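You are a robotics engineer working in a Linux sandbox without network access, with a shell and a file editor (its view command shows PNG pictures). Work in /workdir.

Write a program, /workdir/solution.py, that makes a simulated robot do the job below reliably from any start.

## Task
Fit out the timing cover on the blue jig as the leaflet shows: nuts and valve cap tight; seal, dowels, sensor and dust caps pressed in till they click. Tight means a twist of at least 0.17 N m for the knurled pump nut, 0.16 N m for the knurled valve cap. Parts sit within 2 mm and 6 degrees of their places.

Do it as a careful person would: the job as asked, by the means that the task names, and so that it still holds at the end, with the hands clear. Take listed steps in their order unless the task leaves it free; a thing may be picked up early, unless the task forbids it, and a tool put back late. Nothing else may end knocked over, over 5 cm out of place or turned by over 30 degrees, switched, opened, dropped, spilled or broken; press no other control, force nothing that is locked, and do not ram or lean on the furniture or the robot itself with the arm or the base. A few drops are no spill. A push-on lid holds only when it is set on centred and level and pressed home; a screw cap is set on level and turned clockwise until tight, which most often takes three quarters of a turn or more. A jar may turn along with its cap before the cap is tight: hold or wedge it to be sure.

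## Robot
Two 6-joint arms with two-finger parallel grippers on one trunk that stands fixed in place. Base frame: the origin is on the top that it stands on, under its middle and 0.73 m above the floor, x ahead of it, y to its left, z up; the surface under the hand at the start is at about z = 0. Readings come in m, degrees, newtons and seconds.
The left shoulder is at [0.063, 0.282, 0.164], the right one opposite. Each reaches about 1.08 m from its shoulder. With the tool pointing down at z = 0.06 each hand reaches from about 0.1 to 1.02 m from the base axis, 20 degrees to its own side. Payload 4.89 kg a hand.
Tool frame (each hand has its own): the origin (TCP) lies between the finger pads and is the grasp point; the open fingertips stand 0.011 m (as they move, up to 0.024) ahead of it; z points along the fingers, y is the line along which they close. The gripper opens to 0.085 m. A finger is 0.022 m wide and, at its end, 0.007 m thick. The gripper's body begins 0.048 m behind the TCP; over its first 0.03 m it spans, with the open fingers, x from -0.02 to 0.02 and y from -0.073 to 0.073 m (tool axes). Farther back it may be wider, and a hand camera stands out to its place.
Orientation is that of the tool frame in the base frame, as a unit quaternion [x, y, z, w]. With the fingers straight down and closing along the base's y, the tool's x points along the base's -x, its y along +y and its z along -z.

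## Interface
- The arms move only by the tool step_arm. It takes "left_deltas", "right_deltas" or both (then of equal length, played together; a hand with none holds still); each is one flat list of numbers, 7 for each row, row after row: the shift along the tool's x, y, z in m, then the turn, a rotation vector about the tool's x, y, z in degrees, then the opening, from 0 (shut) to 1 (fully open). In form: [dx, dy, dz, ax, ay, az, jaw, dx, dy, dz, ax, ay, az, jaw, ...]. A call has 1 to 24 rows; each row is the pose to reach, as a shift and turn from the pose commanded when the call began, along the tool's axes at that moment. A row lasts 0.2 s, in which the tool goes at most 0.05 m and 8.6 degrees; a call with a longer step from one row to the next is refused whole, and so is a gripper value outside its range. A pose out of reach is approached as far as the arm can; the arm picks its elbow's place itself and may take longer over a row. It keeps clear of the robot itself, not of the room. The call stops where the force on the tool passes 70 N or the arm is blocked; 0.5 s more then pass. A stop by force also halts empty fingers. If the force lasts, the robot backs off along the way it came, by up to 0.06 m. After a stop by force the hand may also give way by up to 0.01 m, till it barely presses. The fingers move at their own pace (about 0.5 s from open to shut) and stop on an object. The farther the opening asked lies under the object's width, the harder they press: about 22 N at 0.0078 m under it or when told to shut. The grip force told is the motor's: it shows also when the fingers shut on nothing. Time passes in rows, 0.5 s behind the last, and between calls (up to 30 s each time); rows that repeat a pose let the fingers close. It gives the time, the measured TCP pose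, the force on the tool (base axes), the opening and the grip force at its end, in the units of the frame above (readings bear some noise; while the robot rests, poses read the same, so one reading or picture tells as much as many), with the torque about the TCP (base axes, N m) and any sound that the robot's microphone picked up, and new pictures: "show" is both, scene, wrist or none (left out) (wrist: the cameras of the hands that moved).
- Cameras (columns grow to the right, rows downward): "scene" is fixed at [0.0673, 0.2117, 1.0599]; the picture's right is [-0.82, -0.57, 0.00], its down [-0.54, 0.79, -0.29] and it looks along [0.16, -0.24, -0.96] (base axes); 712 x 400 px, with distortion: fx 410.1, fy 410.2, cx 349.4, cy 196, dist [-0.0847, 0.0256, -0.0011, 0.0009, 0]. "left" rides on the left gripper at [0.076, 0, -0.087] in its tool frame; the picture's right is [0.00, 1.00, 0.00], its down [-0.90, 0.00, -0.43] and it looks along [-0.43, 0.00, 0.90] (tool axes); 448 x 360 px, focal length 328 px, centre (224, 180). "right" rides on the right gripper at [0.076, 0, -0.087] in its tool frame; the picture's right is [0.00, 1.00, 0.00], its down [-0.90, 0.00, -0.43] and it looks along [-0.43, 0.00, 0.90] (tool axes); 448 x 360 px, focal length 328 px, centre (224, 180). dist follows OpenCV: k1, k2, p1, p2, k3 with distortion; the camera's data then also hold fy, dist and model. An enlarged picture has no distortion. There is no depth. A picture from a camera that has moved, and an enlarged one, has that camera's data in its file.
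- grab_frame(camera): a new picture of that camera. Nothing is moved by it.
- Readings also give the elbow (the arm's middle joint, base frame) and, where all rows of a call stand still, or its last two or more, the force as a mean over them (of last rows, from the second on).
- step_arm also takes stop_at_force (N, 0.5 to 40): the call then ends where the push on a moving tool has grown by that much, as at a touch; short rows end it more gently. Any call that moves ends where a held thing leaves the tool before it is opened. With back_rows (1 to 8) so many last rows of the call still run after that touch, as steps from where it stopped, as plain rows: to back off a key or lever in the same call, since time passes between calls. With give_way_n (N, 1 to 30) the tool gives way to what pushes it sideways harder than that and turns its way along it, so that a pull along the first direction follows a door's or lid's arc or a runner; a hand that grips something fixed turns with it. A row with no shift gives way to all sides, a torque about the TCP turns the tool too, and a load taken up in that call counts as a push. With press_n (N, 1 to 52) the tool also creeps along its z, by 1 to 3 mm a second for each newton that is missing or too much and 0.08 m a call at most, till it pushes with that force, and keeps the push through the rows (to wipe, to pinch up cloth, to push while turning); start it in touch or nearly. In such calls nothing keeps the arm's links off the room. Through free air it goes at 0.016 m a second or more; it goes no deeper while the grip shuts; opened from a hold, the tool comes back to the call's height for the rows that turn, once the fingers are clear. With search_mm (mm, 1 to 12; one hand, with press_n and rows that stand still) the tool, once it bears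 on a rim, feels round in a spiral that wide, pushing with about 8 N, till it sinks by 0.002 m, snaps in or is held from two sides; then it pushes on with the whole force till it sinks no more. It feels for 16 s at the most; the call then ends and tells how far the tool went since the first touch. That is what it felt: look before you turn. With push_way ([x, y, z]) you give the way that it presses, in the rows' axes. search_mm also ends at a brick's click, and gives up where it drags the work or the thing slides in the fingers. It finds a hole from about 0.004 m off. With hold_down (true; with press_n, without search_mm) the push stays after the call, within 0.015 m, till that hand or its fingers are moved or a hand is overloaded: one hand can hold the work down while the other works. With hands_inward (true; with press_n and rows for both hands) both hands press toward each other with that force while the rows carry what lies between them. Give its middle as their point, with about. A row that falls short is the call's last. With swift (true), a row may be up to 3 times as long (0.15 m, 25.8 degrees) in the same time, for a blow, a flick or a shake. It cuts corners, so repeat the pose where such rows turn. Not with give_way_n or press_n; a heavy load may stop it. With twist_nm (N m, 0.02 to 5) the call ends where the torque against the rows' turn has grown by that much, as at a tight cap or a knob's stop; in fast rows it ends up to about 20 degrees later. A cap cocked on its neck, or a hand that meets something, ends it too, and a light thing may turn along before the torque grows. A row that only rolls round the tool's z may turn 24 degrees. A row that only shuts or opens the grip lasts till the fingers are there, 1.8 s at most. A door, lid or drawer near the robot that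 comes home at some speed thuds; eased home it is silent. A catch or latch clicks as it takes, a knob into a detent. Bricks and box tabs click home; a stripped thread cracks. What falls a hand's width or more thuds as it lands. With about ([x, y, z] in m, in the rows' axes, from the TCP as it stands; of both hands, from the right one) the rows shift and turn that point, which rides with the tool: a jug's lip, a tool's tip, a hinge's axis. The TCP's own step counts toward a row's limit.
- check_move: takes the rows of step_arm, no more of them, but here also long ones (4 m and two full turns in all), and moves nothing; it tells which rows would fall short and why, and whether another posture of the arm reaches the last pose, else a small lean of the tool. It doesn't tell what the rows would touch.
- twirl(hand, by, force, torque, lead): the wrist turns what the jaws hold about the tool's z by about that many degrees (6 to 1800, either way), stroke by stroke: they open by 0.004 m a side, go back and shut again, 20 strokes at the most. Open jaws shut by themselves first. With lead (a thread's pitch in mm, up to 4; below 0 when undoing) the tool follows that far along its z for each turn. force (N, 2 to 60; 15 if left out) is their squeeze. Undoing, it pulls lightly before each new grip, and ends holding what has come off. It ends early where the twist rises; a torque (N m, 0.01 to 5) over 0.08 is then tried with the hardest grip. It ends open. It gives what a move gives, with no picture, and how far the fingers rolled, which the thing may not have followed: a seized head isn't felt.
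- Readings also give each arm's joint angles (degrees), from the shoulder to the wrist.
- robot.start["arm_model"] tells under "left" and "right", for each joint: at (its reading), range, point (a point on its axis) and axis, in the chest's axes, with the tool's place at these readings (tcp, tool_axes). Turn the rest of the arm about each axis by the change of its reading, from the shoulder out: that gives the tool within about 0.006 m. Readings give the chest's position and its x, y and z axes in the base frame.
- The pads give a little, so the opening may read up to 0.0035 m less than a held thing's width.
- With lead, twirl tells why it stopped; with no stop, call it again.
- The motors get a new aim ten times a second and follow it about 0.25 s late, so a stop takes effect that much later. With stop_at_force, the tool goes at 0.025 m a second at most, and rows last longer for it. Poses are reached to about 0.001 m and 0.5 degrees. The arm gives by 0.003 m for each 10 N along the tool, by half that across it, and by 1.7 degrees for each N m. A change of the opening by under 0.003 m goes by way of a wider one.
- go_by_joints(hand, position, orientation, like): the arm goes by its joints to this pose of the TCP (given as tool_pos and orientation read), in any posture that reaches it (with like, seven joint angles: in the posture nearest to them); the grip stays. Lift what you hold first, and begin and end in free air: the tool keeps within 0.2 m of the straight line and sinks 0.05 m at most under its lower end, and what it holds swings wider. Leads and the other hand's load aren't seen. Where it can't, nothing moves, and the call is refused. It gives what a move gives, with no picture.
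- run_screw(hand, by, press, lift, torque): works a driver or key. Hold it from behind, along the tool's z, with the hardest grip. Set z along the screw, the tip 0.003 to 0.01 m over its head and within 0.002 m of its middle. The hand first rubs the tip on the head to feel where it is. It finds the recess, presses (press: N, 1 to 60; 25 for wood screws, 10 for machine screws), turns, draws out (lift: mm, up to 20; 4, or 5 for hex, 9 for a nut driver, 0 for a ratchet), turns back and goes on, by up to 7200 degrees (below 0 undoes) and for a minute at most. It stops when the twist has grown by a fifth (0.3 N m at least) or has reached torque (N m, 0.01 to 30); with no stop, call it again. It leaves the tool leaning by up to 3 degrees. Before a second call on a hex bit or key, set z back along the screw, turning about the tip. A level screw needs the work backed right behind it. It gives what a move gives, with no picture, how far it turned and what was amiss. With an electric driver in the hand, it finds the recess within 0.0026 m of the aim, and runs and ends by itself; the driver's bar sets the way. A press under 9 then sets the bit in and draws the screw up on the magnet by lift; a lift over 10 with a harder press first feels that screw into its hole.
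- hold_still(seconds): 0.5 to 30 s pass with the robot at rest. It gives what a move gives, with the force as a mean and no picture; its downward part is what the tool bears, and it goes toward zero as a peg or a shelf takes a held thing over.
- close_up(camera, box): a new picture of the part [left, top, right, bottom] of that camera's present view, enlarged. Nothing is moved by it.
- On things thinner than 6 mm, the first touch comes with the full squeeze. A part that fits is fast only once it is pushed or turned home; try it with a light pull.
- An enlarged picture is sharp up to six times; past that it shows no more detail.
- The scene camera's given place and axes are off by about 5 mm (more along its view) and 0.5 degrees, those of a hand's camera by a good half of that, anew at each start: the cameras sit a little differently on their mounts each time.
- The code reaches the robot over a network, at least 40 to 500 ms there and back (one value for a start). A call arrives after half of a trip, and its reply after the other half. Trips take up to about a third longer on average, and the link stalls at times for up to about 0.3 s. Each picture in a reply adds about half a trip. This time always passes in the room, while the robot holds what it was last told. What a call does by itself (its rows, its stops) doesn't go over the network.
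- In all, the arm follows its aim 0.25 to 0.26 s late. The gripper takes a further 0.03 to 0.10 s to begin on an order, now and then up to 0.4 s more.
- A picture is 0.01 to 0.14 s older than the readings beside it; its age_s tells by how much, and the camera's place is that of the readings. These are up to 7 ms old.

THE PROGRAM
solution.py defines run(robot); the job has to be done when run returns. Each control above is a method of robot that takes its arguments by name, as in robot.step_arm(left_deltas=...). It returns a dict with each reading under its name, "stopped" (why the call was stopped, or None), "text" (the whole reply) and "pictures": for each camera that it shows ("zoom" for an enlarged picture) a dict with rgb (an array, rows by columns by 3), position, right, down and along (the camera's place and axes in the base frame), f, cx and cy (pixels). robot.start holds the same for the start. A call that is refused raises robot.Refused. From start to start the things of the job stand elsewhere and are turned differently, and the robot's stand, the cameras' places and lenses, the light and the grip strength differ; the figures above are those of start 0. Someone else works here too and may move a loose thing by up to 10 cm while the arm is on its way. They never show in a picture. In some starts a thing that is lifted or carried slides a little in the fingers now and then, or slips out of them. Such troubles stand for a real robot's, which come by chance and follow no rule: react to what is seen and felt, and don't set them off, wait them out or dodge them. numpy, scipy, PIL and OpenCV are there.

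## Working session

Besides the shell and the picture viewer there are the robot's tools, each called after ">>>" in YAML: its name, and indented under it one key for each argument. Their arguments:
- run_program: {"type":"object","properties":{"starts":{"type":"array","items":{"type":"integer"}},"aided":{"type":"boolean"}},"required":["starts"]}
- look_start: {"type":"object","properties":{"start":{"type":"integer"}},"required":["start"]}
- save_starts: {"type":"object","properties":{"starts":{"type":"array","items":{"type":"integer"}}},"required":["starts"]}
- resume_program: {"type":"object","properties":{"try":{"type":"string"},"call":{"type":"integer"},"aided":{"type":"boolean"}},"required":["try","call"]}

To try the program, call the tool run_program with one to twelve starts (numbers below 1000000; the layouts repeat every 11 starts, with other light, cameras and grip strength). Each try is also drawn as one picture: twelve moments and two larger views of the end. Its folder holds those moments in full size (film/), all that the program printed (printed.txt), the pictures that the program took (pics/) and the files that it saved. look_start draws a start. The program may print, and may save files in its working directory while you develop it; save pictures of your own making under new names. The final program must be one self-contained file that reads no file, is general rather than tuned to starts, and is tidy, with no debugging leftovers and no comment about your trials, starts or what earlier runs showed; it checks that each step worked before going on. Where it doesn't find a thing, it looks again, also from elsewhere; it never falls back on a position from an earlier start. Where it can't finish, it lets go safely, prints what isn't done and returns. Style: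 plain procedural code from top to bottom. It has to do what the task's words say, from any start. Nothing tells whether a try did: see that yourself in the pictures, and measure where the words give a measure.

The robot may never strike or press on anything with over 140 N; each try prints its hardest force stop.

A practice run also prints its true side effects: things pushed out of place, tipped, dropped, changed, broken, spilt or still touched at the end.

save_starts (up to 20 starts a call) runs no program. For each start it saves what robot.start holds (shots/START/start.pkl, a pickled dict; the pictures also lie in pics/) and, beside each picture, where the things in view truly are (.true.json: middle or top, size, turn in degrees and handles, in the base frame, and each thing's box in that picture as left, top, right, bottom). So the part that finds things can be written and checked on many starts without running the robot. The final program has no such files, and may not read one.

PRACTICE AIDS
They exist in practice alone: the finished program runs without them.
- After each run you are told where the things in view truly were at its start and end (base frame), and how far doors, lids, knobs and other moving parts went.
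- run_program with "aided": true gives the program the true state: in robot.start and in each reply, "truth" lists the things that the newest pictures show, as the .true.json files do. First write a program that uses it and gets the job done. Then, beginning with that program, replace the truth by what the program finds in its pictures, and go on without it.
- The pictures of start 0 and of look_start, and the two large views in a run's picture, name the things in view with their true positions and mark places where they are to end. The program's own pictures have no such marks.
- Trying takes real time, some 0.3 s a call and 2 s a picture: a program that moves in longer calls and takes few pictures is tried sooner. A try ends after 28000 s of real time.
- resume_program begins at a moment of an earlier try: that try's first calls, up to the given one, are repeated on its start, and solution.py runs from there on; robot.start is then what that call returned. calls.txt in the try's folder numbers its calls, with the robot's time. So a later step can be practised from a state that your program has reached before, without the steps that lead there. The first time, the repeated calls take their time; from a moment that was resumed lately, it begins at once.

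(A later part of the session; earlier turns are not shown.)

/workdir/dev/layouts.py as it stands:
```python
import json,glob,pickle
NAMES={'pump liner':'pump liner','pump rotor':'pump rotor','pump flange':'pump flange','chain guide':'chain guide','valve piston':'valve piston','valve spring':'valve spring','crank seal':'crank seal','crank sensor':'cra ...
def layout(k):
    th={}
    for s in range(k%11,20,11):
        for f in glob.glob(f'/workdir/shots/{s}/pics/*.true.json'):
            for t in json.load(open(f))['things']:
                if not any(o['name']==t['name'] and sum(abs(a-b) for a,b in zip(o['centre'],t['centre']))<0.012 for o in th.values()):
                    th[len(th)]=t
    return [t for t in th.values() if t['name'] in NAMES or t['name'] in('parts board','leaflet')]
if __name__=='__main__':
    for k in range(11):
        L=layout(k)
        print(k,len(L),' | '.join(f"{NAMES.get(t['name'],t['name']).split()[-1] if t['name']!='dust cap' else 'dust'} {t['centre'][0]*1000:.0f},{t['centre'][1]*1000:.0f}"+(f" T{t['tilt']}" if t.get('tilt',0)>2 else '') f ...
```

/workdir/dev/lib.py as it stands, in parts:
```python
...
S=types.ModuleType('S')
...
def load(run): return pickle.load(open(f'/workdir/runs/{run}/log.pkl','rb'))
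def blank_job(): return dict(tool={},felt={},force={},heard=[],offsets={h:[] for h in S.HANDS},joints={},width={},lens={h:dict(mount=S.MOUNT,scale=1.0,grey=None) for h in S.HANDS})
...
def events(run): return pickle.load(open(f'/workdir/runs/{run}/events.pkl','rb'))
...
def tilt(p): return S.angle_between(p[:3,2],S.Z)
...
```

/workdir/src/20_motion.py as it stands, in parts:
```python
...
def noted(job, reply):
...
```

```bash
cd /workdir; cat > dev/tr.sh <<'E'
#!/bin/sh
# tr.sh RUN : compact trace
sed -E "s/step_arm \{'stop_at_force': ([0-9]+)\} \[[^]]*\]/sf\1/; s/step_arm \{'press_n': ([0-9]+)[^[]*\[[^[]*\[[^]]*\]/press\1/; s/\(from [0-9]+, cpu ([0-9.]+)\)/c\1/; s/ c0\.[0-9]$//; s/  +/ /g; s/stopped in row ([0-9]+) \([a-z]+ hand\):/row\1/" /workdir/runs/$1/trace.txt | grep -vE "(sf[0-9]+|twist_nm.:) .* w [0-9.]+ *$|find_jig|find_boards|fit_lens|pick_up .*True" | sed -E 's/(plans_for) <[^>]*> (\[[^]]*\]|None) -> \[(<[^>]*>)/\1 \3/; s/pick_up <[^>]*> <[^>]*>/pick_up/; s/(inspect [a-z]+) <[a-z ]*([0-9.]+)[^>]*>/\1 \2/; s/([0-9]\.[0-9]{2})[0-9]{2}([]])/\1\2/g; s/check: .*\(row [0-9]+: ([^;]*);.*/check: \1/' | uniq -f 2 -c | sed -E 's/^ +1 //; s/^ +([0-9]+) /\1x /' | cut -c1-${2:-260}
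E
dev/tr.sh 011_start30 330
```

```text
[124 129s] spot_parts -> [<chain guide 0.71 [156.7, 309.6, 15.2] T12.5>, <crank seal 0.87 [412.1, 259.2, 30.7] T0.0>, <pump nut 0.61 [311.1, -434.3, 12.5] T0.0>, <pump nut 0.59 [213.0, -168.8, 24.8] T4.2>, <valve spring 0.78 [514.7, -356.3, 14.5] T0.0>, <dust cap 0.73 [150.1, 101.9, 10.7] T0.0>, <dust cap 0.75 [248.2, 426.0, 9.9
[124 129s] ===== crank seal
[132 168s] inspect left 0.87 -> <crank seal 0.75 [411.9, 259.1, 30.3] T0.0> c1.6
[132 168s] plans_for <plan left pitch0 grip0.0 cost0.7 put0.6 drop0.0 stroke20> ..408] c2.5
[136 174s] hover fit [0.1653, -0.1641, 0.00] 0.7133
[139 179s] glimpse left -> [-0.0001, 0.53]
[144 187s] glimpse left -> [-0.0001, 0.44]
[146 192s] sf4 F [0.7, -0.2, 0.0] Tz 0.0100 w 0.0495 row17 touch
[146 192s] first stop 0.5466
[146 192s] set_in left {} -> True
[147 192s] glimpse left -> [-0.0003, 0.58]
[148 194s] press25 F [-4.9, 4.9, 24.2] Tz -0.0500 w 0.0495 heard: snap
[148 194s] pressed 0.0467
[154 204s] sf3 F [-0.3, -0.1, 0.3] Tz -0.0100 w 0.0400 row12 touch
[154 204s] top 0.8961
[155 206s] press30 F [-6.3, 3.2, 30.0] Tz -0.0100 w 0.0430 
[156 208s] step_arm {} [0.3483, 0.0075, 0.08] F [0.0, 0.3, 1.2] Tz -0.0100 w 0.0404 row4 the held thing left the tool; the commanded pose is now the measured one
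[156 208s] feel_top left crank seal {} -> 0.0001
[156 208s] ===== chain guide
[160 210s] check: the arm would meet the robot's body
[163 215s] step_arm {} [0.1401, 0.2773, 0.10] F [-0.9, -0.7, 0.0] Tz 0.0000 w 0.0847 left hand out of reach, approached as far as the arm can: row 3 (row 3: the arm would meet the robot's body; short by 0.003 m and 3.0 degrees)
[164 215s] inspect left 0.71 -> <chain guide 0.88 [157.5, 308.0, 14.8] T12.1> c1.7
[164 215s] plans_for <plan left pitch-45 grip15.6 cost42.1 put22.5 drop0.002 stroke0> ..30] c2.2
[168 223s] hover fit [0.4546, 0.0402, -0.00] 0.7884
[171 228s] glimpse left -> [-0.0006, 0.45]
[178 246s] glimpse left -> [-0.0011, 0.60]
[180 250s] sf4 F [0.7, 0.8, -1.0] Tz 0.0100 w 0.0248 row13 touch
[180 250s] first stop 6.8973
[181 269s] press10 F [-0.9, 0.9, 7.4] Tz -0.0800 w 0.0248 the left tool went since the first touch: [0.0, 0.0007, -0.00]
[181 269s] searched -1.7713 [0.2508, 0.5696, -2.08]
[181 269s] set_in left {} -> True
[182 269s] glimpse left -> [-0.0003, 0.14]
[188 278s] sf3 F [0.1, -0.8, 0.1] Tz 0.0000 w 0.0000 row11 touch
[188 278s] top 0.8534
[189 280s] feel_top left chain guide {} -> 0.0009
[189 280s] ===== pump liner
[201 295s] inspect right 0.86 -> <pump liner 0.71 [408.9, -440.1, 9.2] T0.0> c2.2
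[201 295s] plans_for <plan right pitch0 grip0.8 cost2.0 put0.7 drop0.01 stroke20> ..40]
[205 301s] hover fit [-0.0651, -0.1953, 0.00] 0.7477
[208 306s] glimpse right -> [0.0001, 0.65]
[213 314s] glimpse right -> [-0.0004, 0.64]
[215 317s] sf4 F [-0.3, -0.1, 0.1] Tz -0.0200 w 0.0524 row7 touch
[215 317s] first stop 8.1710
[216 323s] press10 F [-0.3, 1.3, 0.3] Tz 0.0300 w 0.0518 the right tool went since the first touch: [0.0021, -0.001, 0.00] | row6 it sank and bears again, or is held from two sides; the commanded pose is now the measured one
[216 323s] searched -0.1272 [1.3419, -0.7034, -0.13]
[216 323s] set_in right {} -> True
[217 323s] glimpse right -> [-0.0011, 0.60]
[223 332s] sf3 F [0.3, -0.3, 0.3] Tz -0.0200 w 0.0335 row13 touch
[223 332s] top -0.0745
[224 333s] feel_top right pump liner {} -> -0.0001
[224 333s] ===== pump rotor
[233 342s] inspect right 0.62 -> <pump rotor 0.73 [447.8, -188.4, 34.8] T0.0> c3.3
[233 342s] plans_for <plan right pitch0 grip0.0 cost0.3 put0.2 drop0.0 stroke120> ..272] c1.8
[237 348s] hover fit [-0.0949, 0.1128, 0.00] 0.7088
[240 352s] glimpse right -> [-0.0003, 0.47]
[245 359s] glimpse right -> [-0.0003, 0.41]
[247 366s] sf4 F [-0.4, -0.3, 1.0] Tz 0.0300 w 0.0142 row24 touch
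[247 366s] first stop 0.1547
[247 366s] set_in right {} -> True
[248 366s] glimpse right -> [-0.0001, 0.27]
[254 376s] sf3 F [0.1, -0.8, 0.5] Tz 0.0100 w 0.0000 row14 touch
[254 376s] top -0.0333
[255 377s] feel_top right pump rotor {} -> -0.0000
[255 377s] ===== pump flange
[265 387s] inspect right 0.70 -> <pump flange 0.69 [286.9, -278.9, 24.3] T0.0> c3.3
[265 387s] plans_for <plan right pitch0 grip1.6 cost2.6 put0.7 drop0.0 stroke70> ..635] c5.2
[269 397s] hover fit [0.3179, -0.1964, 0.0] 0.7541
[272 401s] glimpse right -> [-0.0002, 0.65]
[277 408s] glimpse right -> [0.0004, 0.64]
[279 412s] sf4 F [-0.3, 0.6, -0.1] Tz 0.0400 w 0.0232 row10 touch
[279 412s] first stop 21.8302
[280 422s] press10 F [-0.3, 1.4, -0.3] Tz -0.0400 w 0.0232 the right tool went since the first touch: [0.0004, -0.0014, -0.00] | row6 it sank and bears again, or is held from two sides; the commanded pose is now the measured one
[280 422s] searched 0.9783 [0.7362, -1.4694, 1.03]
[280 422s] set_in right {} -> True
[281 422s] glimpse right -> [0.0004, 0.67]
[287 431s] sf3 F [0.3, -1.2, 0.5] Tz -0.0100 w 0.0187 row13 touch
[287 431s] top 0.6576
[288 433s] feel_top right pump flange {} -> 0.0007
[288 433s] ===== pump nut
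[294 437s] inspect right 0.61 -> <pump nut 0.87 [311.2, -434.0, 13.4] T0.0> c1.3
[294 437s] plans_for <plan right pitch0 grip0.0 cost1.4 put1.1 drop0.0 stroke150> ..272] c2.0
[298 443s] hover fit [0.0188, -0.1304, -0.00] 0.8754
[301 448s] glimpse right -> [0.0003, 0.77]
[306 458s] glimpse right -> [0.0003, 0.72]
[308 461s] sf4 F [-0.3, -0.4, -0.5] Tz 0.0000 w 0.0237 row7 touch
[308 461s] first stop 6.6183
[309 467s] press10 F [0.0, -0.1, 0.5] Tz 0.0200 w 0.0231 the right tool went since the first touch: [-0.0001, 0.0, -0.00] | row6 it sank and bears again, or is held from two sides; the commanded pose is now the measured one
[309 467s] searched -2.6808 [0.386, -0.198, -2.68]
[309 467s] set_in right {} -> True
[310 467s] glimpse right -> [0.0004, 0.77]
[368 637s] step_arm {'twist_nm': 0.25} [0.3962, -0.1379, 0.08] F [-0.1, 0.8, 0.6] Tz -0.1700 w 0.0232 row17 the torque grew by the amount asked; the commanded pose is now the measured one
[368 637s] tight? [-0.0700, -0.0900, -0.17]
[369 638s] hold_still {'seconds': 1} [0.3962, -0.1379, 0.08] F [2.7, 3.2, -0.3] Tz -0.1300 w 0.0232 
[369 638s] screw_home right pump nut {} -> True
[375 649s] sf3 F [-0.5, -1.2, 0.7] Tz -0.0200 w 0.0000 row14 touch
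[375 649s] top 0.4667
[376 650s] feel_top right pump nut {} -> 0.0005
[376 650s] ===== pump nut
[385 658s] inspect right 0.59 -> <pump nut 0.79 [213.0, -167.7, 25.0] T0.0> c2.4
[385 658s] plans_for <plan right pitch0 grip0.0 cost1.2 put0.3 drop0.0 stroke150> ..544] c2.2
[390 667s] hover fit [-0.2397, 0.0538, -0.00] 0.7869
[393 672s] glimpse right -> [0.0003, 0.75]
[398 678s] glimpse right -> [0.0002, 0.72]
[400 682s] sf4 F [-1.4, 2.6, -1.9] Tz 0.0300 w 0.0239 row13 touch
[400 682s] first stop -1.7352
[400 682s] set_in right {} -> True
[401 682s] glimpse right -> [0.0003, 0.76]
[459 852s] step_arm {'twist_nm': 0.25} [0.3185, -0.1007, 0.08] F [0.5, 1.3, -0.4] Tz -0.1300 w 0.0232 row14 the torque grew by the amount asked; the commanded pose is now the measured one
[459 852s] tight? [-0.0100, 0.0300, -0.13]
[460 854s] hold_still {'seconds': 1} [0.3185, -0.1007, 0.08] F [0.8, 0.1, 0.1] Tz 0.0300 w 0.0232 
[460 854s] screw_home right pump nut {} -> True
[466 865s] sf3 F [-0.2, -0.1, 0.6] Tz 0.0600 w 0.0000 row14 touch
[466 865s] top 0.3667
[467 866s] feel_top right pump nut {} -> 0.0004
[467 866s] ===== valve piston
[476 875s] inspect right 0.64 -> <valve piston 0.61 [495.7, -115.3, 33.7] T0.0> c2.6
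[476 875s] plans_for <plan right pitch0 grip0.0 cost0.5 put0.5 drop0.002 stroke50> ..272] c1.5
[480 879s] hover fit [0.0417, -0.5159, -0.0] 0.6338
[483 884s] glimpse right -> [0.0000, 0.34]
[488 891s] glimpse right -> [-0.0047, 0.53]
[491 900s] first stop -0.3135
[491 900s] set_in right {} -> True
[492 900s] glimpse right -> [0.0003, 0.16]
[498 910s] sf3 F [0.1, 0.1, -0.2] Tz -0.0400 w 0.0001 row16 touch
[498 910s] top -1.7333
[499 912s] feel_top right valve piston {} -> -0.0017
[499 912s] ===== valve spring
[505 917s] inspect right 0.78 -> <valve spring 0.76 [514.9, -355.5, 14.3] T0.0> c1.3
[505 917s] plans_for <plan right pitch0 grip1.6 cost4.6 put2.8 drop0.003 stroke150> ..1768] c8.4
[509 929s] hover fit [-0.0882, -0.3931, 0.00] 0.7322
[512 934s] glimpse right -> [0.0006, 0.76]
[517 942s] glimpse right -> [-0.0001, 0.64]
[520 951s] first stop -0.1389
[520 951s] set_in right {} -> True
[521 951s] glimpse right -> [0.0006, 0.63]
[527 961s] sf3 F [1.5, 0.2, 1.2] Tz 0.0200 w 0.0113 row15 touch
[527 961s] top -0.4494
[528 962s] feel_top right valve spring {} -> -0.0004
[528 962s] ===== valve cap
[534 967s] inspect right 0.85 -> <valve cap 0.75 [160.2, -263.5, 14.6] T0.0> c1.1
[534 967s] plans_for <plan left pitch0 grip3.2 cost16.1 put0.6 drop0.0 stroke150> ..10455] c78.0
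[540 1004s] hover fit [0.2242, -0.8063, 0.00] 0.6893
[543 1010s] glimpse right -> [0.0008, 0.75]
[548 1017s] glimpse right -> [0.0000, 0.71]
[550 1020s] sf4 F [-1.3, 0.4, -0.4] Tz 0.0000 w 0.0356 row7 touch
[550 1020s] first stop 0.9398
[550 1020s] set_in right {} -> True
[551 1020s] glimpse right -> [0.0002, 0.73]
[581 1107s] step_arm {'twist_nm': 0.25} [0.2229, -0.0211, 0.07] F [0.8, -0.7, -0.8] Tz -0.2300 w 0.0359 row4 the torque grew by the amount asked; the commanded pose is now the measured one
[581 1107s] tight? [0.0300, 0.0000, -0.23]
[582 1109s] hold_still {'seconds': 1} [0.2229, -0.0211, 0.07] F [0.3, 0.9, 0.0] Tz -0.2000 w 0.0359 
[582 1109s] screw_home right valve cap {} -> True
[588 1119s] sf3 F [0.4, 1.3, 0.6] Tz -0.0200 w 0.0000 row13 touch
[588 1119s] top 0.8294
[589 1120s] feel_top right valve cap {} -> 0.0008
[589 1120s] ===== dowel
[597 1130s] inspect left 0.74 -> <dowel 0.80 [506.5, 271.7, 11.7] T0.0> c1.7
[597 1130s] plans_for <plan left pitch0 grip0.0 cost0.6 put0.6 drop0.0 stroke150> ..408] c2.5
[601 1136s] hover fit [-0.5258, 0.3392, -0.00] 0.8614
[604 1140s] glimpse left -> [-0.0002, 0.53]
[609 1148s] glimpse left -> [-0.0001, 0.43]
[611 1151s] sf4 F [0.4, 0.3, 0.7] Tz -0.0200 w 0.0119 row8 touch
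[611 1151s] first stop 7.4933
[612 1154s] press10 F [0.0, 0.7, 1.1] Tz -0.0100 w 0.0119 the left tool went since the first touch: [0.0011, 0.0008, -0.00] | row6 it sank and bears again, or is held from two sides; the commanded pose is now the measured one
[612 1154s] searched 1.1950 [-0.0317, 1.011, 1.19]
[612 1154s] set_in left {} -> True
[613 1154s] glimpse left -> [-0.0004, 0.64]
[614 1156s] press25 F [-5.1, 5.8, 25.8] Tz -0.0200 w 0.0119 
[614 1156s] pressed -1.0056
[620 1166s] sf3 F [-0.4, -0.6, 0.3] Tz -0.0200 w 0.0000 row12 touch
[620 1166s] top 0.9667
[621 1167s] press30 F [-7.2, 5.6, 31.6] Tz -0.0300 w 0.0000 heard: snap
[622 1169s] feel_top left dowel {} -> -0.0011
[622 1169s] ===== dowel
[631 1178s] inspect left 0.53 -> <dowel 0.74 [280.0, 209.0, 12.8] T0.0> c2.4
[631 1178s] plans_for <plan left pitch0 grip1.5 cost1.9 put0.3 drop0.0 stroke80> ..168] c1.8
[635 1183s] hover fit [0.1225, -0.2532, -0.00] 0.7897
[638 1187s] glimpse left -> [-0.0005, 0.46]
[643 1193s] glimpse left -> [-0.0004, 0.50]
[645 1198s] sf4 F [0.4, 0.0, -0.5] Tz 0.0400 w 0.0118 row12 touch
[645 1198s] first stop 5.4036
[646 1209s] press10 F [0.5, 0.0, -0.2] Tz 0.0200 w 0.0116 the left tool went since the first touch: [-0.0001, -0.0005, -0.00] | heard: snap | row6 it sank and bears again, or is held from two sides; the commanded pose is now the measured one
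[646 1209s] searched -2.0964 [-0.048, -0.8164, -2.09]
[646 1209s] set_in left {} -> True
[647 1209s] glimpse left -> [-0.0007, 0.62]
[648 1211s] press25 F [-6.8, 3.7, 25.5] Tz 0.0200 w 0.0116 
[648 1211s] pressed -5.8964
[654 1221s] sf3 F [0.2, -0.4, 0.3] Tz 0.0100 w 0.0000 row15 touch
[654 1221s] top -0.6333
[655 1223s] press30 F [-6.8, 4.2, 30.1] Tz 0.0100 w 0.0000 
[656 1224s] feel_top left dowel {} -> -0.0010
[656 1224s] ===== crank sensor
[663 1232s] inspect left 0.85 -> None c1.0
[670 1237s] spot_parts -> [<dust cap 0.87 [248.6, 425.9, 10.5] T0.0>, <crank sensor 0.82 [257.2, 498.6, 21.4] T0.0>]
[676 1243s] inspect left 0.82 -> <crank sensor 0.81 [256.8, 498.7, 21.0] T0.0> c1.7
[676 1243s] plans_for <plan left pitch0 grip4.1 cost6.0 put1.6 drop0.0 stroke150> ..1006] c7.5
44x [677 1243s] check: the arm would meet the robot's body
[720 1243s] ===== dust cap
[726 1265s] inspect left 0.87 -> <dust cap 0.88 [248.4, 426.2, 10.7] T0.0> c1.2
[726 1265s] plans_for <plan left pitch-15 grip9.3 cost18.3 put7.4 drop0.0 stroke150> ..2791] c42.0
[730 1298s] hover fit [-0.2178, -0.0485, 0.00] 0.8761
[733 1303s] glimpse left -> [-0.0005, 0.68]
[738 1312s] glimpse left -> [0.0009, 0.47]
[740 1317s] sf4 F [-0.8, 0.9, 0.8] Tz -0.0200 w 0.0205 row15 touch
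[740 1317s] first stop 1.1580
[740 1317s] set_in left {} -> True
[741 1317s] glimpse left -> [0.0017, 0.47]
[742 1319s] press25 F [-5.2, 6.5, 21.3] Tz 0.0500 w 0.0205 heard: snap
[742 1319s] pressed -1.4925
[743 1321s] step_arm {} [0.3961, -0.0719, 0.077] F [0.0, -0.3, 0.1] Tz 0.0100 w 0.0348 heard: pop
[748 1329s] sf3 F [-0.1, -0.6, 1.1] Tz 0.0300 w 0.0000 row12 touch
[748 1329s] top 1.4011
[749 1331s] press30 F [-6.0, 5.3, 30.5] Tz 0.0200 w 0.0000 heard: snap
[750 1332s] feel_top left dust cap {} -> -0.0008
[750 1332s] ===== dust cap
[756 1338s] inspect left 0.73 -> <dust cap 0.91 [150.8, 102.1, 10.6] T0.0> c1.2
[756 1338s] plans_for <plan left pitch0 grip0.0 cost0.7 put0.5 drop0.0 stroke150> ..272] c1.2
[760 1342s] hover fit [0.1646, -0.218, -0.00] 0.9231
[763 1347s] glimpse left -> [-0.0003, 0.76]
[768 1354s] glimpse left -> [-0.0005, 0.66]
[770 1359s] sf4 F [0.6, -0.5, 0.9] Tz 0.0000 w 0.0207 row15 touch
[770 1359s] first stop -0.3811
[770 1359s] set_in left {} -> True
[771 1359s] glimpse left -> [-0.0001, 0.58]
[772 1361s] press25 F [-1.3, 6.6, 24.8] Tz 0.0000 w 0.0207 heard: snap
[772 1361s] pressed -1.4799
[778 1371s] sf3 F [0.4, -0.1, -0.7] Tz 0.0100 w 0.0000 row12 touch
[778 1371s] top -0.1333
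[779 1373s] press30 F [-4.9, 7.2, 29.6] Tz 0.0100 w 0.0000 
[780 1374s] feel_top left dust cap {} -> -0.0003
```

```bash
cd /workdir; cat > dev/tr.sh <<'E'
#!/bin/sh
# tr.sh RUN : compact trace
sed -E "s/step_arm \{'stop_at_force': ([0-9]+)\} \[[^]]*\]/sf\1/; s/step_arm \{'press_n': ([0-9]+)[^[]*\[[^[]*\[[^]]*\]/press\1/; s/\(from [0-9]+, cpu ([0-9.]+)\)/c\1/; s/ c[0-4]\.[0-9]$//; s/  +/ /g; s/stopped in row ([0-9]+) \([a-z]+ hand\):/row\1/; s/; the commanded pose is now the measured one//; s/the [a-z]+ tool went since the first touch: \[[^]]*\]//; s/it sank and bears again, or is held from two sides/sank/; s/^\[([0-9]+) [0-9]+s\]/\1/" /workdir/runs/$1/trace.txt | grep -vE "(sf[0-9]+|twist_nm.:) .* w [0-9.]+ *(row[0-9]+ touch)?$|find_jig|find_boards|fit_lens|(pick_up|set_in) .*True" | sed -E 's/(plans_for) <[^>]*> (\[[^]]*\]|None) -> \[(<[^>]*>)/\3/; s/pick_up <[^>]*> <[^>]*>/pick_up/; s/(inspect [a-z]+) <[a-z ]*([0-9.]+)[^>]*>/\1 \2/; s/check: .*\(row [0-9]+: ([^;]*);.*/check: \1/' | uniq -f 1 -c | sed -E 's/^ +1 //; s/^ +([0-9]+) /\1x /' | cut -c1-${2:-260} | awk '/=====|>> fit_step/{printf "\n%s", $0; next}{printf " | %s", $0}'; echo
E
dev/tr.sh 011_start24 200; dev/tr.sh 011_start23 200
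```

```text
 | 115 spot_parts -> [<chain guide 0.90 [280.6, 335.1, 7.1] T0.0>, <crank seal 0.82 [430.7, 86.3, 29.3] T0.0>, <pump nut 0.63 [312.3, -432.7, 27.6] T0.0>, <pump nut 0.81 [368.1, -417.7, 28.5] T0.0>, <val
115 ===== crank seal | 124 inspect left 0.82 -> <crank seal 0.73 [430.8, 86.4, 28.4] T2.7> | 124 <plan left pitch0 grip0.0 cost0.7 put0.3 drop0.0 stroke90> ..408] | 128 hover fit [0.0094, -0.2228, 0.0004] 0.8115 | 131 glimpse left -> [-0.0001, 0.6066] | 136 glimpse left -> [-0.0002, 0.5301] | 136 offset [1.1362, 0.3861, 0.0] | 138 first stop 9.7978 | 139 press10 F [-0.6, -0.3, 2.1] Tz 0.0000 w 0.0496  | row6 sank | 139 searched 4.3326 [-3.5683, -0.7045, 4.0939] | 139 set_in left {} -> False | 140 glimpse left -> [0.0001, 0.5531] | 146 top 8.5960 | 147 feel_top left crank seal {} -> 0.0086
147 ===== chain guide | 153 inspect left 0.90 -> <chain guide 0.94 [280.8, 335.1, 7.2] T0.0> | 153 <plan left pitch0 grip2.5 cost6.2 put3.3 drop0.0 stroke0> ..68] | 8x 154 check: the arm would meet the robot's body
161 ===== pump liner | 173 inspect right 0.62 -> <pump liner 0.73 [483.5, -340.2, 22.2] T32.3> | 173 <plan right pitch0 grip0.8 cost4.6 put0.5 drop0.01 stroke10> ..560] | 177 hover fit [0.0494, -0.1884, 0.0002] 0.7537 | 180 glimpse right -> [0.0000, 0.6113] | 185 glimpse right -> [0.0006, 0.5416] | 185 offset [0.0885, -1.1967, 0.0] | 187 first stop 0.7288 | 188 glimpse right -> [0.0005, 0.4675] | 194 top 0.1255 | 195 feel_top right pump liner {} -> 0.0001
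195 ===== pump rotor | 204 inspect right 0.60 -> <pump rotor 0.70 [222.0, -238.0, 35.0] T0.0> | 204 <plan right pitch0 grip0.0 cost0.5 put0.3 drop0.0 stroke150> ..378] | 208 hover fit [0.347, -0.2431, -0.0002] 0.7701 | 211 glimpse right -> [-0.0004, 0.4491] | 212 pick_up -> False
212 ===== pump flange | 4x 213 check: the arm would meet the robot's body | 222 inspect right 0.81 -> <pump flange 0.79 [445.9, -569.0, 8.8] T0.0> | 222 <plan right pitch0 grip0.0 cost1.4 put1.2 drop0.0 stroke100> ..96] | 226 hover fit [3.3993, 0.8297, 0.0004] 0.0132 | 228 pick_up -> False
228 ===== pump nut | 234 inspect right 0.81 -> <pump nut 0.91 [368.0, -417.5, 28.0] T0.0> | 234 <plan right pitch0 grip0.0 cost0.7 put0.5 drop0.0 stroke150> ..372] | 238 hover fit [-0.0269, -0.296, 0.0001] 0.8555 | 241 glimpse right -> [0.0000, 0.7338] | 246 glimpse right -> [0.0001, 0.7549] | 248 first stop -2.0043 | 249 glimpse right -> [0.0001, 0.7594] | 307 step_arm {'twist_nm': 0.25} [0.3962, -0.238, 0.0832] F [0.5, -0.2, 0.5] Tz -0.1400 w 0.0247 row9 the torque grew by the amount asked | 307 tight? [0.0400, -0.0400, -0.1400] | 308 hold_still {'seconds': 1} [0.3962, -0.238, 0.0832] F [0.6, 0.0, -0.5] Tz -0.0700 w 0.0247  | 308 screw_home right pump nut {} -> True | 314 top 0.4667 | 315 feel_top right pump nut {} -> 0.0005
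315 ===== pump nut | 321 inspect right 0.63 -> <pump nut 0.93 [312.3, -432.8, 28.4] T0.0> | 321 <plan right pitch0 grip0.0 cost1.2 put0.9 drop0.0 stroke150> ..272] | 325 hover fit [-0.1695, 0.0233, -0.0003] 0.8840 | 328 glimpse right -> [-0.0003, 0.7859] | 333 glimpse right -> [-0.0001, 0.7038] | 335 first stop -1.2364 | 336 glimpse right -> [-0.0001, 0.7142] | 394 step_arm {'twist_nm': 0.25} [0.3189, -0.2007, 0.0835] F [0.3, 0.3, -1.2] Tz -0.1200 w 0.0248 row9 the torque grew by the amount asked | 394 tight? [0.0200, 0.0000, -0.1200] | 395 hold_still {'seconds': 1} [0.3189, -0.2007, 0.0835] F [-0.6, -0.1, 0.6] Tz -0.1100 w 0.0248  | 395 screw_home right pump nut {} -> True | 401 top 0.2667 | 402 feel_top right pump nut {} -> 0.0003
402 ===== valve piston | 413 inspect left 0.65 -> <valve piston 0.60 [220.0, 8.7, 33.6] T0.0> | 413 <plan left pitch0 grip0.0 cost0.6 put0.3 drop0.002 stroke150> ..272] | 417 hover fit [0.2828, -0.0266, -0.0] 0.6632 | 420 glimpse left -> [-0.0047, 0.6268] | 425 glimpse left -> [-0.0052, 0.5760] | 425 offset [1.1573, -0.3172, 0.0] | 427 first stop 29.4349 | 428 press10 F [-0.2, -0.7, 0.0] Tz 0.0200 w 0.0083  | row6 sank | 428 searched -0.9577 [-0.9494, 1.7894, -0.9595] | 429 glimpse left -> [-0.0005, 0.3162] | 435 top -1.7333 | 436 feel_top left valve piston {} -> -0.0017
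436 ===== valve spring | 4x 442 check: the arm would meet the robot's body | 451 inspect right 0.73 -> <valve spring 0.71 [142.1, -151.7, 13.9] T0.0> | 451 <plan right pitch0 grip0.0 cost2.4 put2.2 drop0.003 stroke0> ..816] | 455 hover fit [0.1067, -0.094, 0.0006] 0.7023 | 458 glimpse right -> [0.0001, 0.6455] | 463 glimpse right -> [-0.0007, 0.6698] | 463 offset [1.1373, -0.3827, 0.0] | 465 first stop 25.8473 | 466 press10 F [1.5, 1.8, 7.9] Tz 0.0400 w 0.0155  | 466 searched 26.0469 [1.9192, -2.5864, 26.0474] | 466 set_in right {} -> False | 467 glimpse right -> [-0.0002, 0.6560] | 473 top -0.5494 | 474 feel_top right valve spring {} -> -0.0005
 | 4x 86 check: the arm would meet the robot's body | 101 spot_parts -> [<chain guide 0.85 [194.5, 613.2, 20.5] T2.9>, <crank seal 0.88 [440.9, 877.0, 30.5] T0.0>, <pump nut 0.78 [407.9, 52.7, 14.2] T0.0>, <valve spring 0.66 [229.4, 87.5, 14.7] T0.0>, <d
101 ===== crank seal | 110 inspect left 0.88 -> <crank seal 0.77 [440.9, 877.0, 30.2] T0.0> | 110 <plan left pitch0 grip0.0 cost0.9 put0.8 drop0.0 stroke140> ..272] | 114 hover fit [0.113, -0.2151, -0.0001] 0.8154 | 117 glimpse left -> [-0.0004, 0.6299] | 122 glimpse left -> [0.0025, 0.5143] | 124 sf4 F [-0.6, -0.6, -0.1] Tz 0.0200 w 0.0496 heard: snap | row17 touch | 124 first stop -0.5355 | 125 glimpse left -> [-0.0004, 0.5840] | 126 press25 F [-6.4, -6.3, 23.0] Tz 0.1100 w 0.0496  | 126 pressed 0.1652 | 132 top 0.9961 | 133 press30 F [-8.0, -4.8, 31.3] Tz 0.0300 w 0.0415  | 134 step_arm {} [0.3494, 0.5073, 0.086] F [0.1, -0.4, 0.0] Tz -0.0100 w 0.0396 row4 the held thing left the tool | 134 feel_top left crank seal {} -> 0.0005
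134 ===== chain guide | 140 inspect left 0.85 -> <chain guide 0.88 [194.8, 612.8, 19.7] T0.0> | 140 <plan left pitch0 grip0.0 cost3.0 put2.6 drop0.0 stroke0> ..40] | 8x 141 check: the arm would meet the robot's body
148 ===== pump liner | 157 inspect left 0.69 -> <pump liner 0.72 [465.6, 286.5, 18.3] T18.8> | 157 <plan left pitch0 grip0.8 cost3.5 put0.6 drop0.01 stroke20> ..104] | 161 hover fit [0.0252, 0.2739, -0.0007] 0.8674 | 164 glimpse left -> [0.0000, 0.7634] | 169 glimpse left -> [-0.0002, 0.6856] | 171 first stop 0.1690 | 172 glimpse left -> [0.0036, 0.4508] | 178 top 0.1255 | 179 feel_top left pump liner {} -> 0.0001
179 ===== pump rotor | 188 inspect left 0.62 -> <pump rotor 0.68 [334.8, 118.1, 37.7] T0.0> | 188 <plan left pitch0 grip0.0 cost0.9 put0.7 drop0.0 stroke110> ..340] | 192 hover fit [0.156, -0.3334, 0.0001] 0.6959 | 195 glimpse left -> [-0.0004, 0.3907] | 200 glimpse left -> [-0.0003, 0.3341] | 202 first stop 0.1438 | 203 glimpse left -> [-0.0001, 0.4062] | 209 top -0.0333 | 210 feel_top left pump rotor {} -> -0.0000
210 ===== pump flange | 220 inspect left 0.67 -> <pump flange 0.71 [358.8, 236.1, 24.6] T0.0> | 220 <plan left pitch0 grip1.6 cost2.5 put0.8 drop0.0 stroke90> ..594] | 224 hover fit [0.1208, -0.0638, 0.0] 0.8267 | 227 glimpse left -> [-0.0001, 0.6662] | 232 glimpse left -> [-0.0001, 0.3884] | 234 first stop 20.7092 | 235 press10 F [0.7, 3.1, 7.9] Tz 0.0400 w 0.0232  | 235 searched 19.9269 [1.8905, -2.1222, 19.9077] | 235 set_in left {} -> False | 236 glimpse left -> [0.0001, 0.4235] | 242 top 15.2576 | 243 feel_top left pump flange {} -> 0.0153
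243 ===== pump nut | 249 inspect left 0.78 -> <pump nut 0.85 [408.1, 51.9, 13.1] T0.0> | 249 <plan left pitch0 grip0.0 cost0.9 put0.8 drop0.0 stroke150> ..204] | 253 hover fit [0.1068, 0.0183, -0.0001] 0.8725 | 256 glimpse left -> [0.0003, 0.7800] | 261 glimpse left -> [0.0001, 0.6894] | 263 first stop 11.8791 | 264 press10 F [0.8, -0.7, 9.2] Tz 0.0000 w 0.0233  | 264 searched 11.5800 [0.6387, -2.8616, 11.5789] | 264 set_in left {} -> False | 265 glimpse left -> [-0.0001, 0.7525] | 271 top -4.9333 | 272 feel_top left pump nut {} -> -0.0049
272 ===== pump nut | 281 inspect left 0.73 -> <pump nut 0.69 [145.9, 242.5, 13.5] T180.0> | 281 <plan left pitch135 grip40.1 cost64.6 put5.7 dropNone strokeNone> ..52] c6.9
281 ===== valve piston | 290 inspect left 0.55 -> <valve piston 0.58 [176.1, 164.0, 21.8] T0.0> | 290 <plan left pitch15 grip9.0 cost18.0 put7.3 drop0.005 stroke40> ..10559] c50.0 | 294 hover fit [0.594, -0.4343, -0.0001] 0.7747 | 297 glimpse left -> [0.0002, 0.7392] | 298 pick_up -> False
298 ===== valve spring | 307 inspect left 0.66 -> <valve spring 0.70 [228.8, 86.8, 13.7] T0.0> | 307 <plan left pitch-15 grip9.0 cost18.3 put7.5 drop0.006 stroke20> ..4542] c56.5 | 311 hover fit [0.147, -0.1531, 0.001] 0.6438 | 314 pick_up -> False
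314 ===== valve cap | 320 inspect left 0.90 -> <valve cap 0.88 [515.2, 135.2, 15.2] T0.0> | 320 <plan left pitch-15 grip9.4 cost23.8 put12.8 drop0.0 stroke100> ..16093] c77.1 | 324 hover fit [-1.1438, -0.2711, 0.0002] 0.9533 | 327 glimpse left -> [0.0010, 0.8859] | 333 glimpse left -> [0.0003, 0.6178] | 335 first stop 6.7221 | 336 press10 F [-1.0, 0.5, -0.2] Tz 0.0300 w 0.0357  | row6 sank | 336 searched 2.0484 [1.2805, 1.7003, 2.0106] | 336 set_in left {} -> False | 337 glimpse left -> [0.0007, 0.6867] | 343 top 5.5294 | 344 feel_top left valve cap {} -> 0.0055
344 ===== dowel | 350 inspect left 0.65 -> <dowel 0.78 [81.1, 618.8, 13.2] T0.0> | 350 <plan left pitch-15 grip9.2 cost18.3 put7.3 drop0.0 stroke150> ..3865] c27.1 | 354 hover fit [0.1181, -0.3493, -0.0002] 0.7934 | 357 glimpse left -> [0.0001, 0.5262] | 362 glimpse left -> [0.0001, 0.5392] | 364 first stop 5.5806 | 365 press10 F [-0.7, -0.1, 0.9] Tz 0.0000 w 0.0116  | row6 sank | 365 searched 1.4816 [0.6267, -0.6102, 1.4069] | 366 glimpse left -> [-0.0011, 0.2343] | 367 press25 F [-7.7, -3.1, 24.9] Tz -0.0200 w 0.0116 heard: snap | 367 pressed -1.5756 | 373 top -0.7153 | 374 press30 F [-3.6, -2.6, 30.2] Tz 0.0200 w 0.0002  | 375 feel_top left dowel {} -> -0.0018
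375 ===== dowel | 381 inspect left 0.62 -> <dowel 0.79 [65.9, 674.2, 12.7] T0.0> | 381 <plan left pitch0 grip0.0 cost1.1 put0.9 drop0.0 stroke150> ..204] | 385 hover fit [0.537, -0.2358, -0.0005] 0.8401 | 388 glimpse left -> [-0.0001, 0.7080] | 393 glimpse left -> [0.0001, 0.4365] | 395 first stop 7.1954 | 396 press10 F [-0.5, -0.4, 0.6] Tz -0.0400 w 0.0119  | row6 sank | 396 searched 2.0060 [0.1884, -0.5535, 1.9922] | 396 set_in left {} -> False | 397 glimpse left -> [-0.0002, 0.5447] | 403 top 3.4667 | 404 press30 F [-4.9, -5.7, 30.2] Tz 0.0100 w 0.0000 heard: snap | 405 feel_top left dowel {} -> -0.0010
405 ===== crank sensor | 411 inspect left 0.74 -> <crank sensor 0.79 [345.5, 967.3, 20.7] T0.0> | 411 <plan left pitch0 grip0.0 cost0.9 put0.8 drop0.0 stroke150> ..272] | 415 hover fit [-0.1111, 0.3419, -0.0003] 0.8142 | 418 glimpse left -> [0.0001, 0.3553] | 423 glimpse left -> [-0.0001, 0.4943] | 425 first stop 7.1620 | 426 press10 F [0.3, 0.3, 0.4] Tz -0.0200 w 0.0197  | heard: snap | row6 sank | 426 searched -1.8380 [-0.4129, 0.9236, -1.8375] | 427 glimpse left -> [0.0006, 0.5821] | 428 press25 F [-5.9, -3.7, 24.5] Tz -0.0400 w 0.0197  | 428 pressed -0.8380 | 429 step_arm {} [0.4567, 0.5296, 0.0806] F [0.6, -0.2, 1.0] Tz 0.0300 w 0.0345 heard: pop | 434 sf3 F [-0.7, 0.5, 0.4] Tz -0.0300 w 0.0000 heard: snap | row13 touch | 434 top 0.5667 | 435 press30 F [-7.5, -3.9, 32.2] Tz 0.0000 w 0.0000  | 436 feel_top left crank sensor {} -> 0.0005
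436 ===== dust cap | 442 inspect left 0.79 -> <dust cap 0.95 [563.9, 816.5, 10.7] T0.0> | 442 <plan left pitch0 grip0.0 cost0.9 put0.8 drop0.0 stroke130> ..136] | 446 hover fit [0.3818, -0.0759, -0.0002] 0.9448 | 449 glimpse left -> [-0.0004, 0.7720] | 454 glimpse left -> [-0.0002, 0.6450] | 456 first stop -0.2121 | 457 glimpse left -> [-0.0002, 0.5328] | 458 press25 F [-5.4, 0.4, 25.1] Tz -0.0400 w 0.0209 heard: snap | 458 pressed -0.5121 | 464 top 1.4667 | 465 press30 F [-6.8, -3.1, 27.8] Tz 0.0000 w 0.0000  | 466 feel_top left dust cap {} -> 0.0013
466 ===== dust cap | 472 inspect left 0.76 -> <dust cap 0.92 [109.1, 829.9, 10.9] T0.0> | 472 <plan left pitch15 grip9.3 cost18.2 put7.1 drop0.0 stroke90> ..8818] c36.6 | 476 hover fit [-0.0365, 0.0629, -0.0003] 1.0023 | 479 glimpse left -> [0.0003, 0.8124] | 484 glimpse left -> [0.0002, 0.7740] | 486 first stop 0.0765 | 487 glimpse left -> [0.0003, 0.7606] | 488 press25 F [-7.0, -3.1, 23.5] Tz 0.0500 w 0.0207 heard: snap | 488 pressed -0.1908 | 494 top -0.3739 | 495 press30 F [-6.1, -3.1, 29.1] Tz -0.0100 w 0.0000  | 496 feel_top left dust cap {} -> -0.0009
```

```bash
cd /workdir/dev; tail -n +14 /tmp/s1.txt; cat > a13.py <<'E'
from lib import *
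np.set_printoptions(precision=1,suppress=True,linewidth=200)
for run in sys.argv[1:]:
    log=load(run); job=blank_job()
    for e in events(run):
        if e[0]!='set_in': continue
        hand,put=e[4][:2]; held=e[3]['held'][hand]; out=[]
        for i in range(e[1]-2,e[2]):
            n,k,r,_=log[i]
            if n!='step_arm': continue
            S.noted(job,r); P=job['felt'][hand]@held['pose']
            out.append(f"{(P-put['seat'])[:3,3]*1000} T{tilt(P):.1f}")
        print(held['name'][-6:],hand[0],*out)
E
python a13.py 011_start30 011_start23; python - <<'E'
from lib import *
log=load('011_start23'); print(log[235][2]['text'][:900]); print(log[235][2].keys())
E
```

```text
    ok 15 scores [0.51 0.62 0.62 0.66 0.71]
007_start28 layout 6 32 views 33s
    ok 15 scores [0.63 0.63 0.63 0.68 0.69]
007_start29 layout 7 33 views 64s
    ok 15 scores [0.63 0.65 0.65 0.67 0.7 ]
007_start30 layout 8 32 views 66s
    MISS blued dowel [0.28, 0.209, 0.013] 0
    ok 14 scores [0.62 0.66 0.67 0.72 0.73]
007_start31 layout 9 32 views 224s
    MISS valve piston [0.227, 0.052, 0.038] 0
    ok 14 scores [0.5  0.68 0.69 0.7  0.7 ]
007_start32 layout 10 30 views 49s
    ok 15 scores [0.55 0.61 0.62 0.63 0.67]
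k seal l [ 0.1  0.8 19.4] T0.2 [-0.1  0.5 16. ] T0.1 [-0.3 -0.   1.5] T0.1
 guide l [ 0.3 -0.1 24.7] T0.3 [ 0.8 -0.2 20.3] T0.3 [ 0.2 -0.6  8.9] T0.3 [-0.2 -0.2  0.2] T1.7
 liner r [-0.9 -0.9 26.7] T0.1 [-0.  -1.3 22.5] T0.1 [-0.8 -0.8 18.2] T0.1 [ 1.3 -0.6  9.9] T0.3
 rotor r [ 0.  -0.3 25.6] T0.2 [ 0.   0.6 22.6] T0.2 [-0.2  0.9  0.2] T0.2
flange r [ 0.8 -0.3 33.7] T0.0 [ 0.3 -0.1 30.2] T0.0 [-0.2  0.2 21.8] T0.1 [ 0.9 -1.   1. ] T0.8
mp nut r [ 0.1 -0.2 23.5] T0.1 [ 0.1  0.6 19.3] T0.1 [ 0.7  0.2 14.6] T0.1 [ 0.5 -0.2  5.3] T0.2
mp nut r [-0.  -0.2 21.9] T0.2 [-0.  -0.8 18.4] T0.2 [-0.2 -0.1  6.3] T0.3
piston r [-0.5  0.2 38.4] T0.2 [-0.5  0.5 35.1] T0.2 [-0.2 -0.4 10.3] T0.2 [-0.3 -0.1  1.7] T0.2
spring r [-1.   0.  38.8] T0.3 [-0.3 -0.3 34.2] T0.3 [-0.1  0.2  9.9] T0.3 [-0.2 -0.2  2.9] T0.3
ve cap r [-0.3 -0.1 16. ] T0.2 [-0.4  0.8 12.8] T0.3 [-0.5 -0.2  6.9] T0.2
dowel l [-1.8 -0.2 17. ] T0.4 [-1.4  0.3 13.4] T0.4 [-1.9  0.3  8.5] T0.4 [0.3 1.1 2.2] T0.6
dowel l [-0.3 -1.1 18.1] T0.0 [-0.1 -0.  14.5] T0.0 [-0.1 -0.2  6.4] T0.0 [-0.2 -0.6 -1.1] T0.3
st cap l [ 0.5  0.2 16.9] T0.0 [ 0.4  0.  14. ] T0.0 [ 0.2 -0.1  2.2] T0.0
st cap l [ 0.4 -0.7 17.1] T0.2 [ 0.4 -0.1 13.2] T0.2 [ 0.2 -0.1  0.6] T0.2
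k seal l [-0.  -0.3 18.8] T0.2 [-0.5  0.5 15.2] T0.2 [-0.3  0.2  0.5] T0.4
 liner l [-0.1 -0.3 25.1] T0.2 [ 0.1 -0.3 20.8] T0.1 [-0.  -0.1 10.2] T0.2
 rotor l [ 0.6  0.4 25.9] T0.3 [ 0.3  0.6 21.7] T0.4 [-0.2  0.3  0.1] T0.3
flange l [-0.2  1.  34. ] T0.3 [ 0.3  0.8 30.3] T0.3 [ 0.3 -0.1 20.7] T0.3 [ 2.  -1.9 19.9] T0.5
mp nut l [ 0.1 -0.1 22.3] T0.2 [-0.5 -0.4 19.9] T0.2 [-0.4 -0.4 19.9] T0.2 [ 0.8 -2.7 19.6] T0.4
ve cap l [-0.1 -0.6 18.5] T0.2 [-0.5  0.  14.6] T0.1 [-0.2 -0.2 12.7] T0.1 [1.2 1.5 8. ] T0.4
dowel l [ 0.3  0.  18. ] T0.2 [ 0.2  0.  14.1] T0.2 [-0.4 -0.1  6.6] T0.2 [ 0.1 -0.1  2.5] T1.1
dowel l [-0.2 -1.1 18.7] T0.1 [-0.4  0.2 13.9] T0.1 [-0.4 -0.3  8.2] T0.2 [-0.4 -0.3  3. ] T1.1
sensor l [-0.1  0.2 18.3] T0.2 [-0.1 -0.1 14.5] T0.2 [-0.   0.5  8.2] T0.2 [-0.3  0.9 -0.8] T0.1
st cap l [-0.3  0.3 17.8] T0.2 [ 0.4 -0.4 12.7] T0.2 [-0.1 -0.   0.8] T0.2
st cap l [ 0.  -0.4 17.7] T0.1 [ 0.2 -0.4 13.8] T0.2 [ 0.1 -0.1  1.1] T0.1
t: 421.9
left_tool_pos: [0.3532, 0.3589, 0.0932]
left_orientation: [0.496, 0.868, 0.004, 0.0]
left_contact_force: [0.7, 3.1, 7.9]
left_mean force: [-0.58, -0.1, 7.23]
left_torque: [0.19, -0.11, 0.04]
left_gripper_width: 0.0232
left_grasp_force: 43.7
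left_joint angles: [-14.6, -21.2, 0.0, 146.4, 125.5, 90.3, -74.1]
left_elbow: [-0.0866, 0.3748, 0.5612]
right_tool_pos: [0.2577, -0.7711, 0.3664]
right_orientation: [0.643, 0.766, -0.001, -0.001]
right_contact_force: [0.3, -0.4, 0.0]
right_mean force: [-0.03, -0.05, -0.02]
right_torque: [0.01, 0.02, 0.0]
right_gripper_width: 0.0851
right_grasp_force: 0.1
right_joint angles: [-80.0, -15.0, 0.0, 100.0, 85.0, 90.1, 0.0]
right_elbow: [0.0465, -0.3071, 0.5766]
left joints allow a turn about the tool's z of: [100.0, -250.0]
the left tool went since the first touch: [0.0016, -0.0021, -0.0007]
chest position: [-0.0, -0.0001, 0.164]
chest axes: [[1.0,
dict_keys(['stopped', 'text', 't', 'left_tool_pos', 'left_orientation', 'left_contact_force', 'left_mean force', 'left_torque', 'left_gripper_width', 'left_grasp_force', 'left_joint angles', 'left_elbow', 'right_tool_pos', 'right_orientation', 'right_contact_force', 'right_mean force', 'right_torque', 'right_gripper_width', 'right_grasp_force', 'right_joint angles', 'right_elbow', "left joints allow a turn about the tool's z of", 'the left tool went since the first touch', 'chest position', 'chest axes', 'truth', 'pictures'])
```

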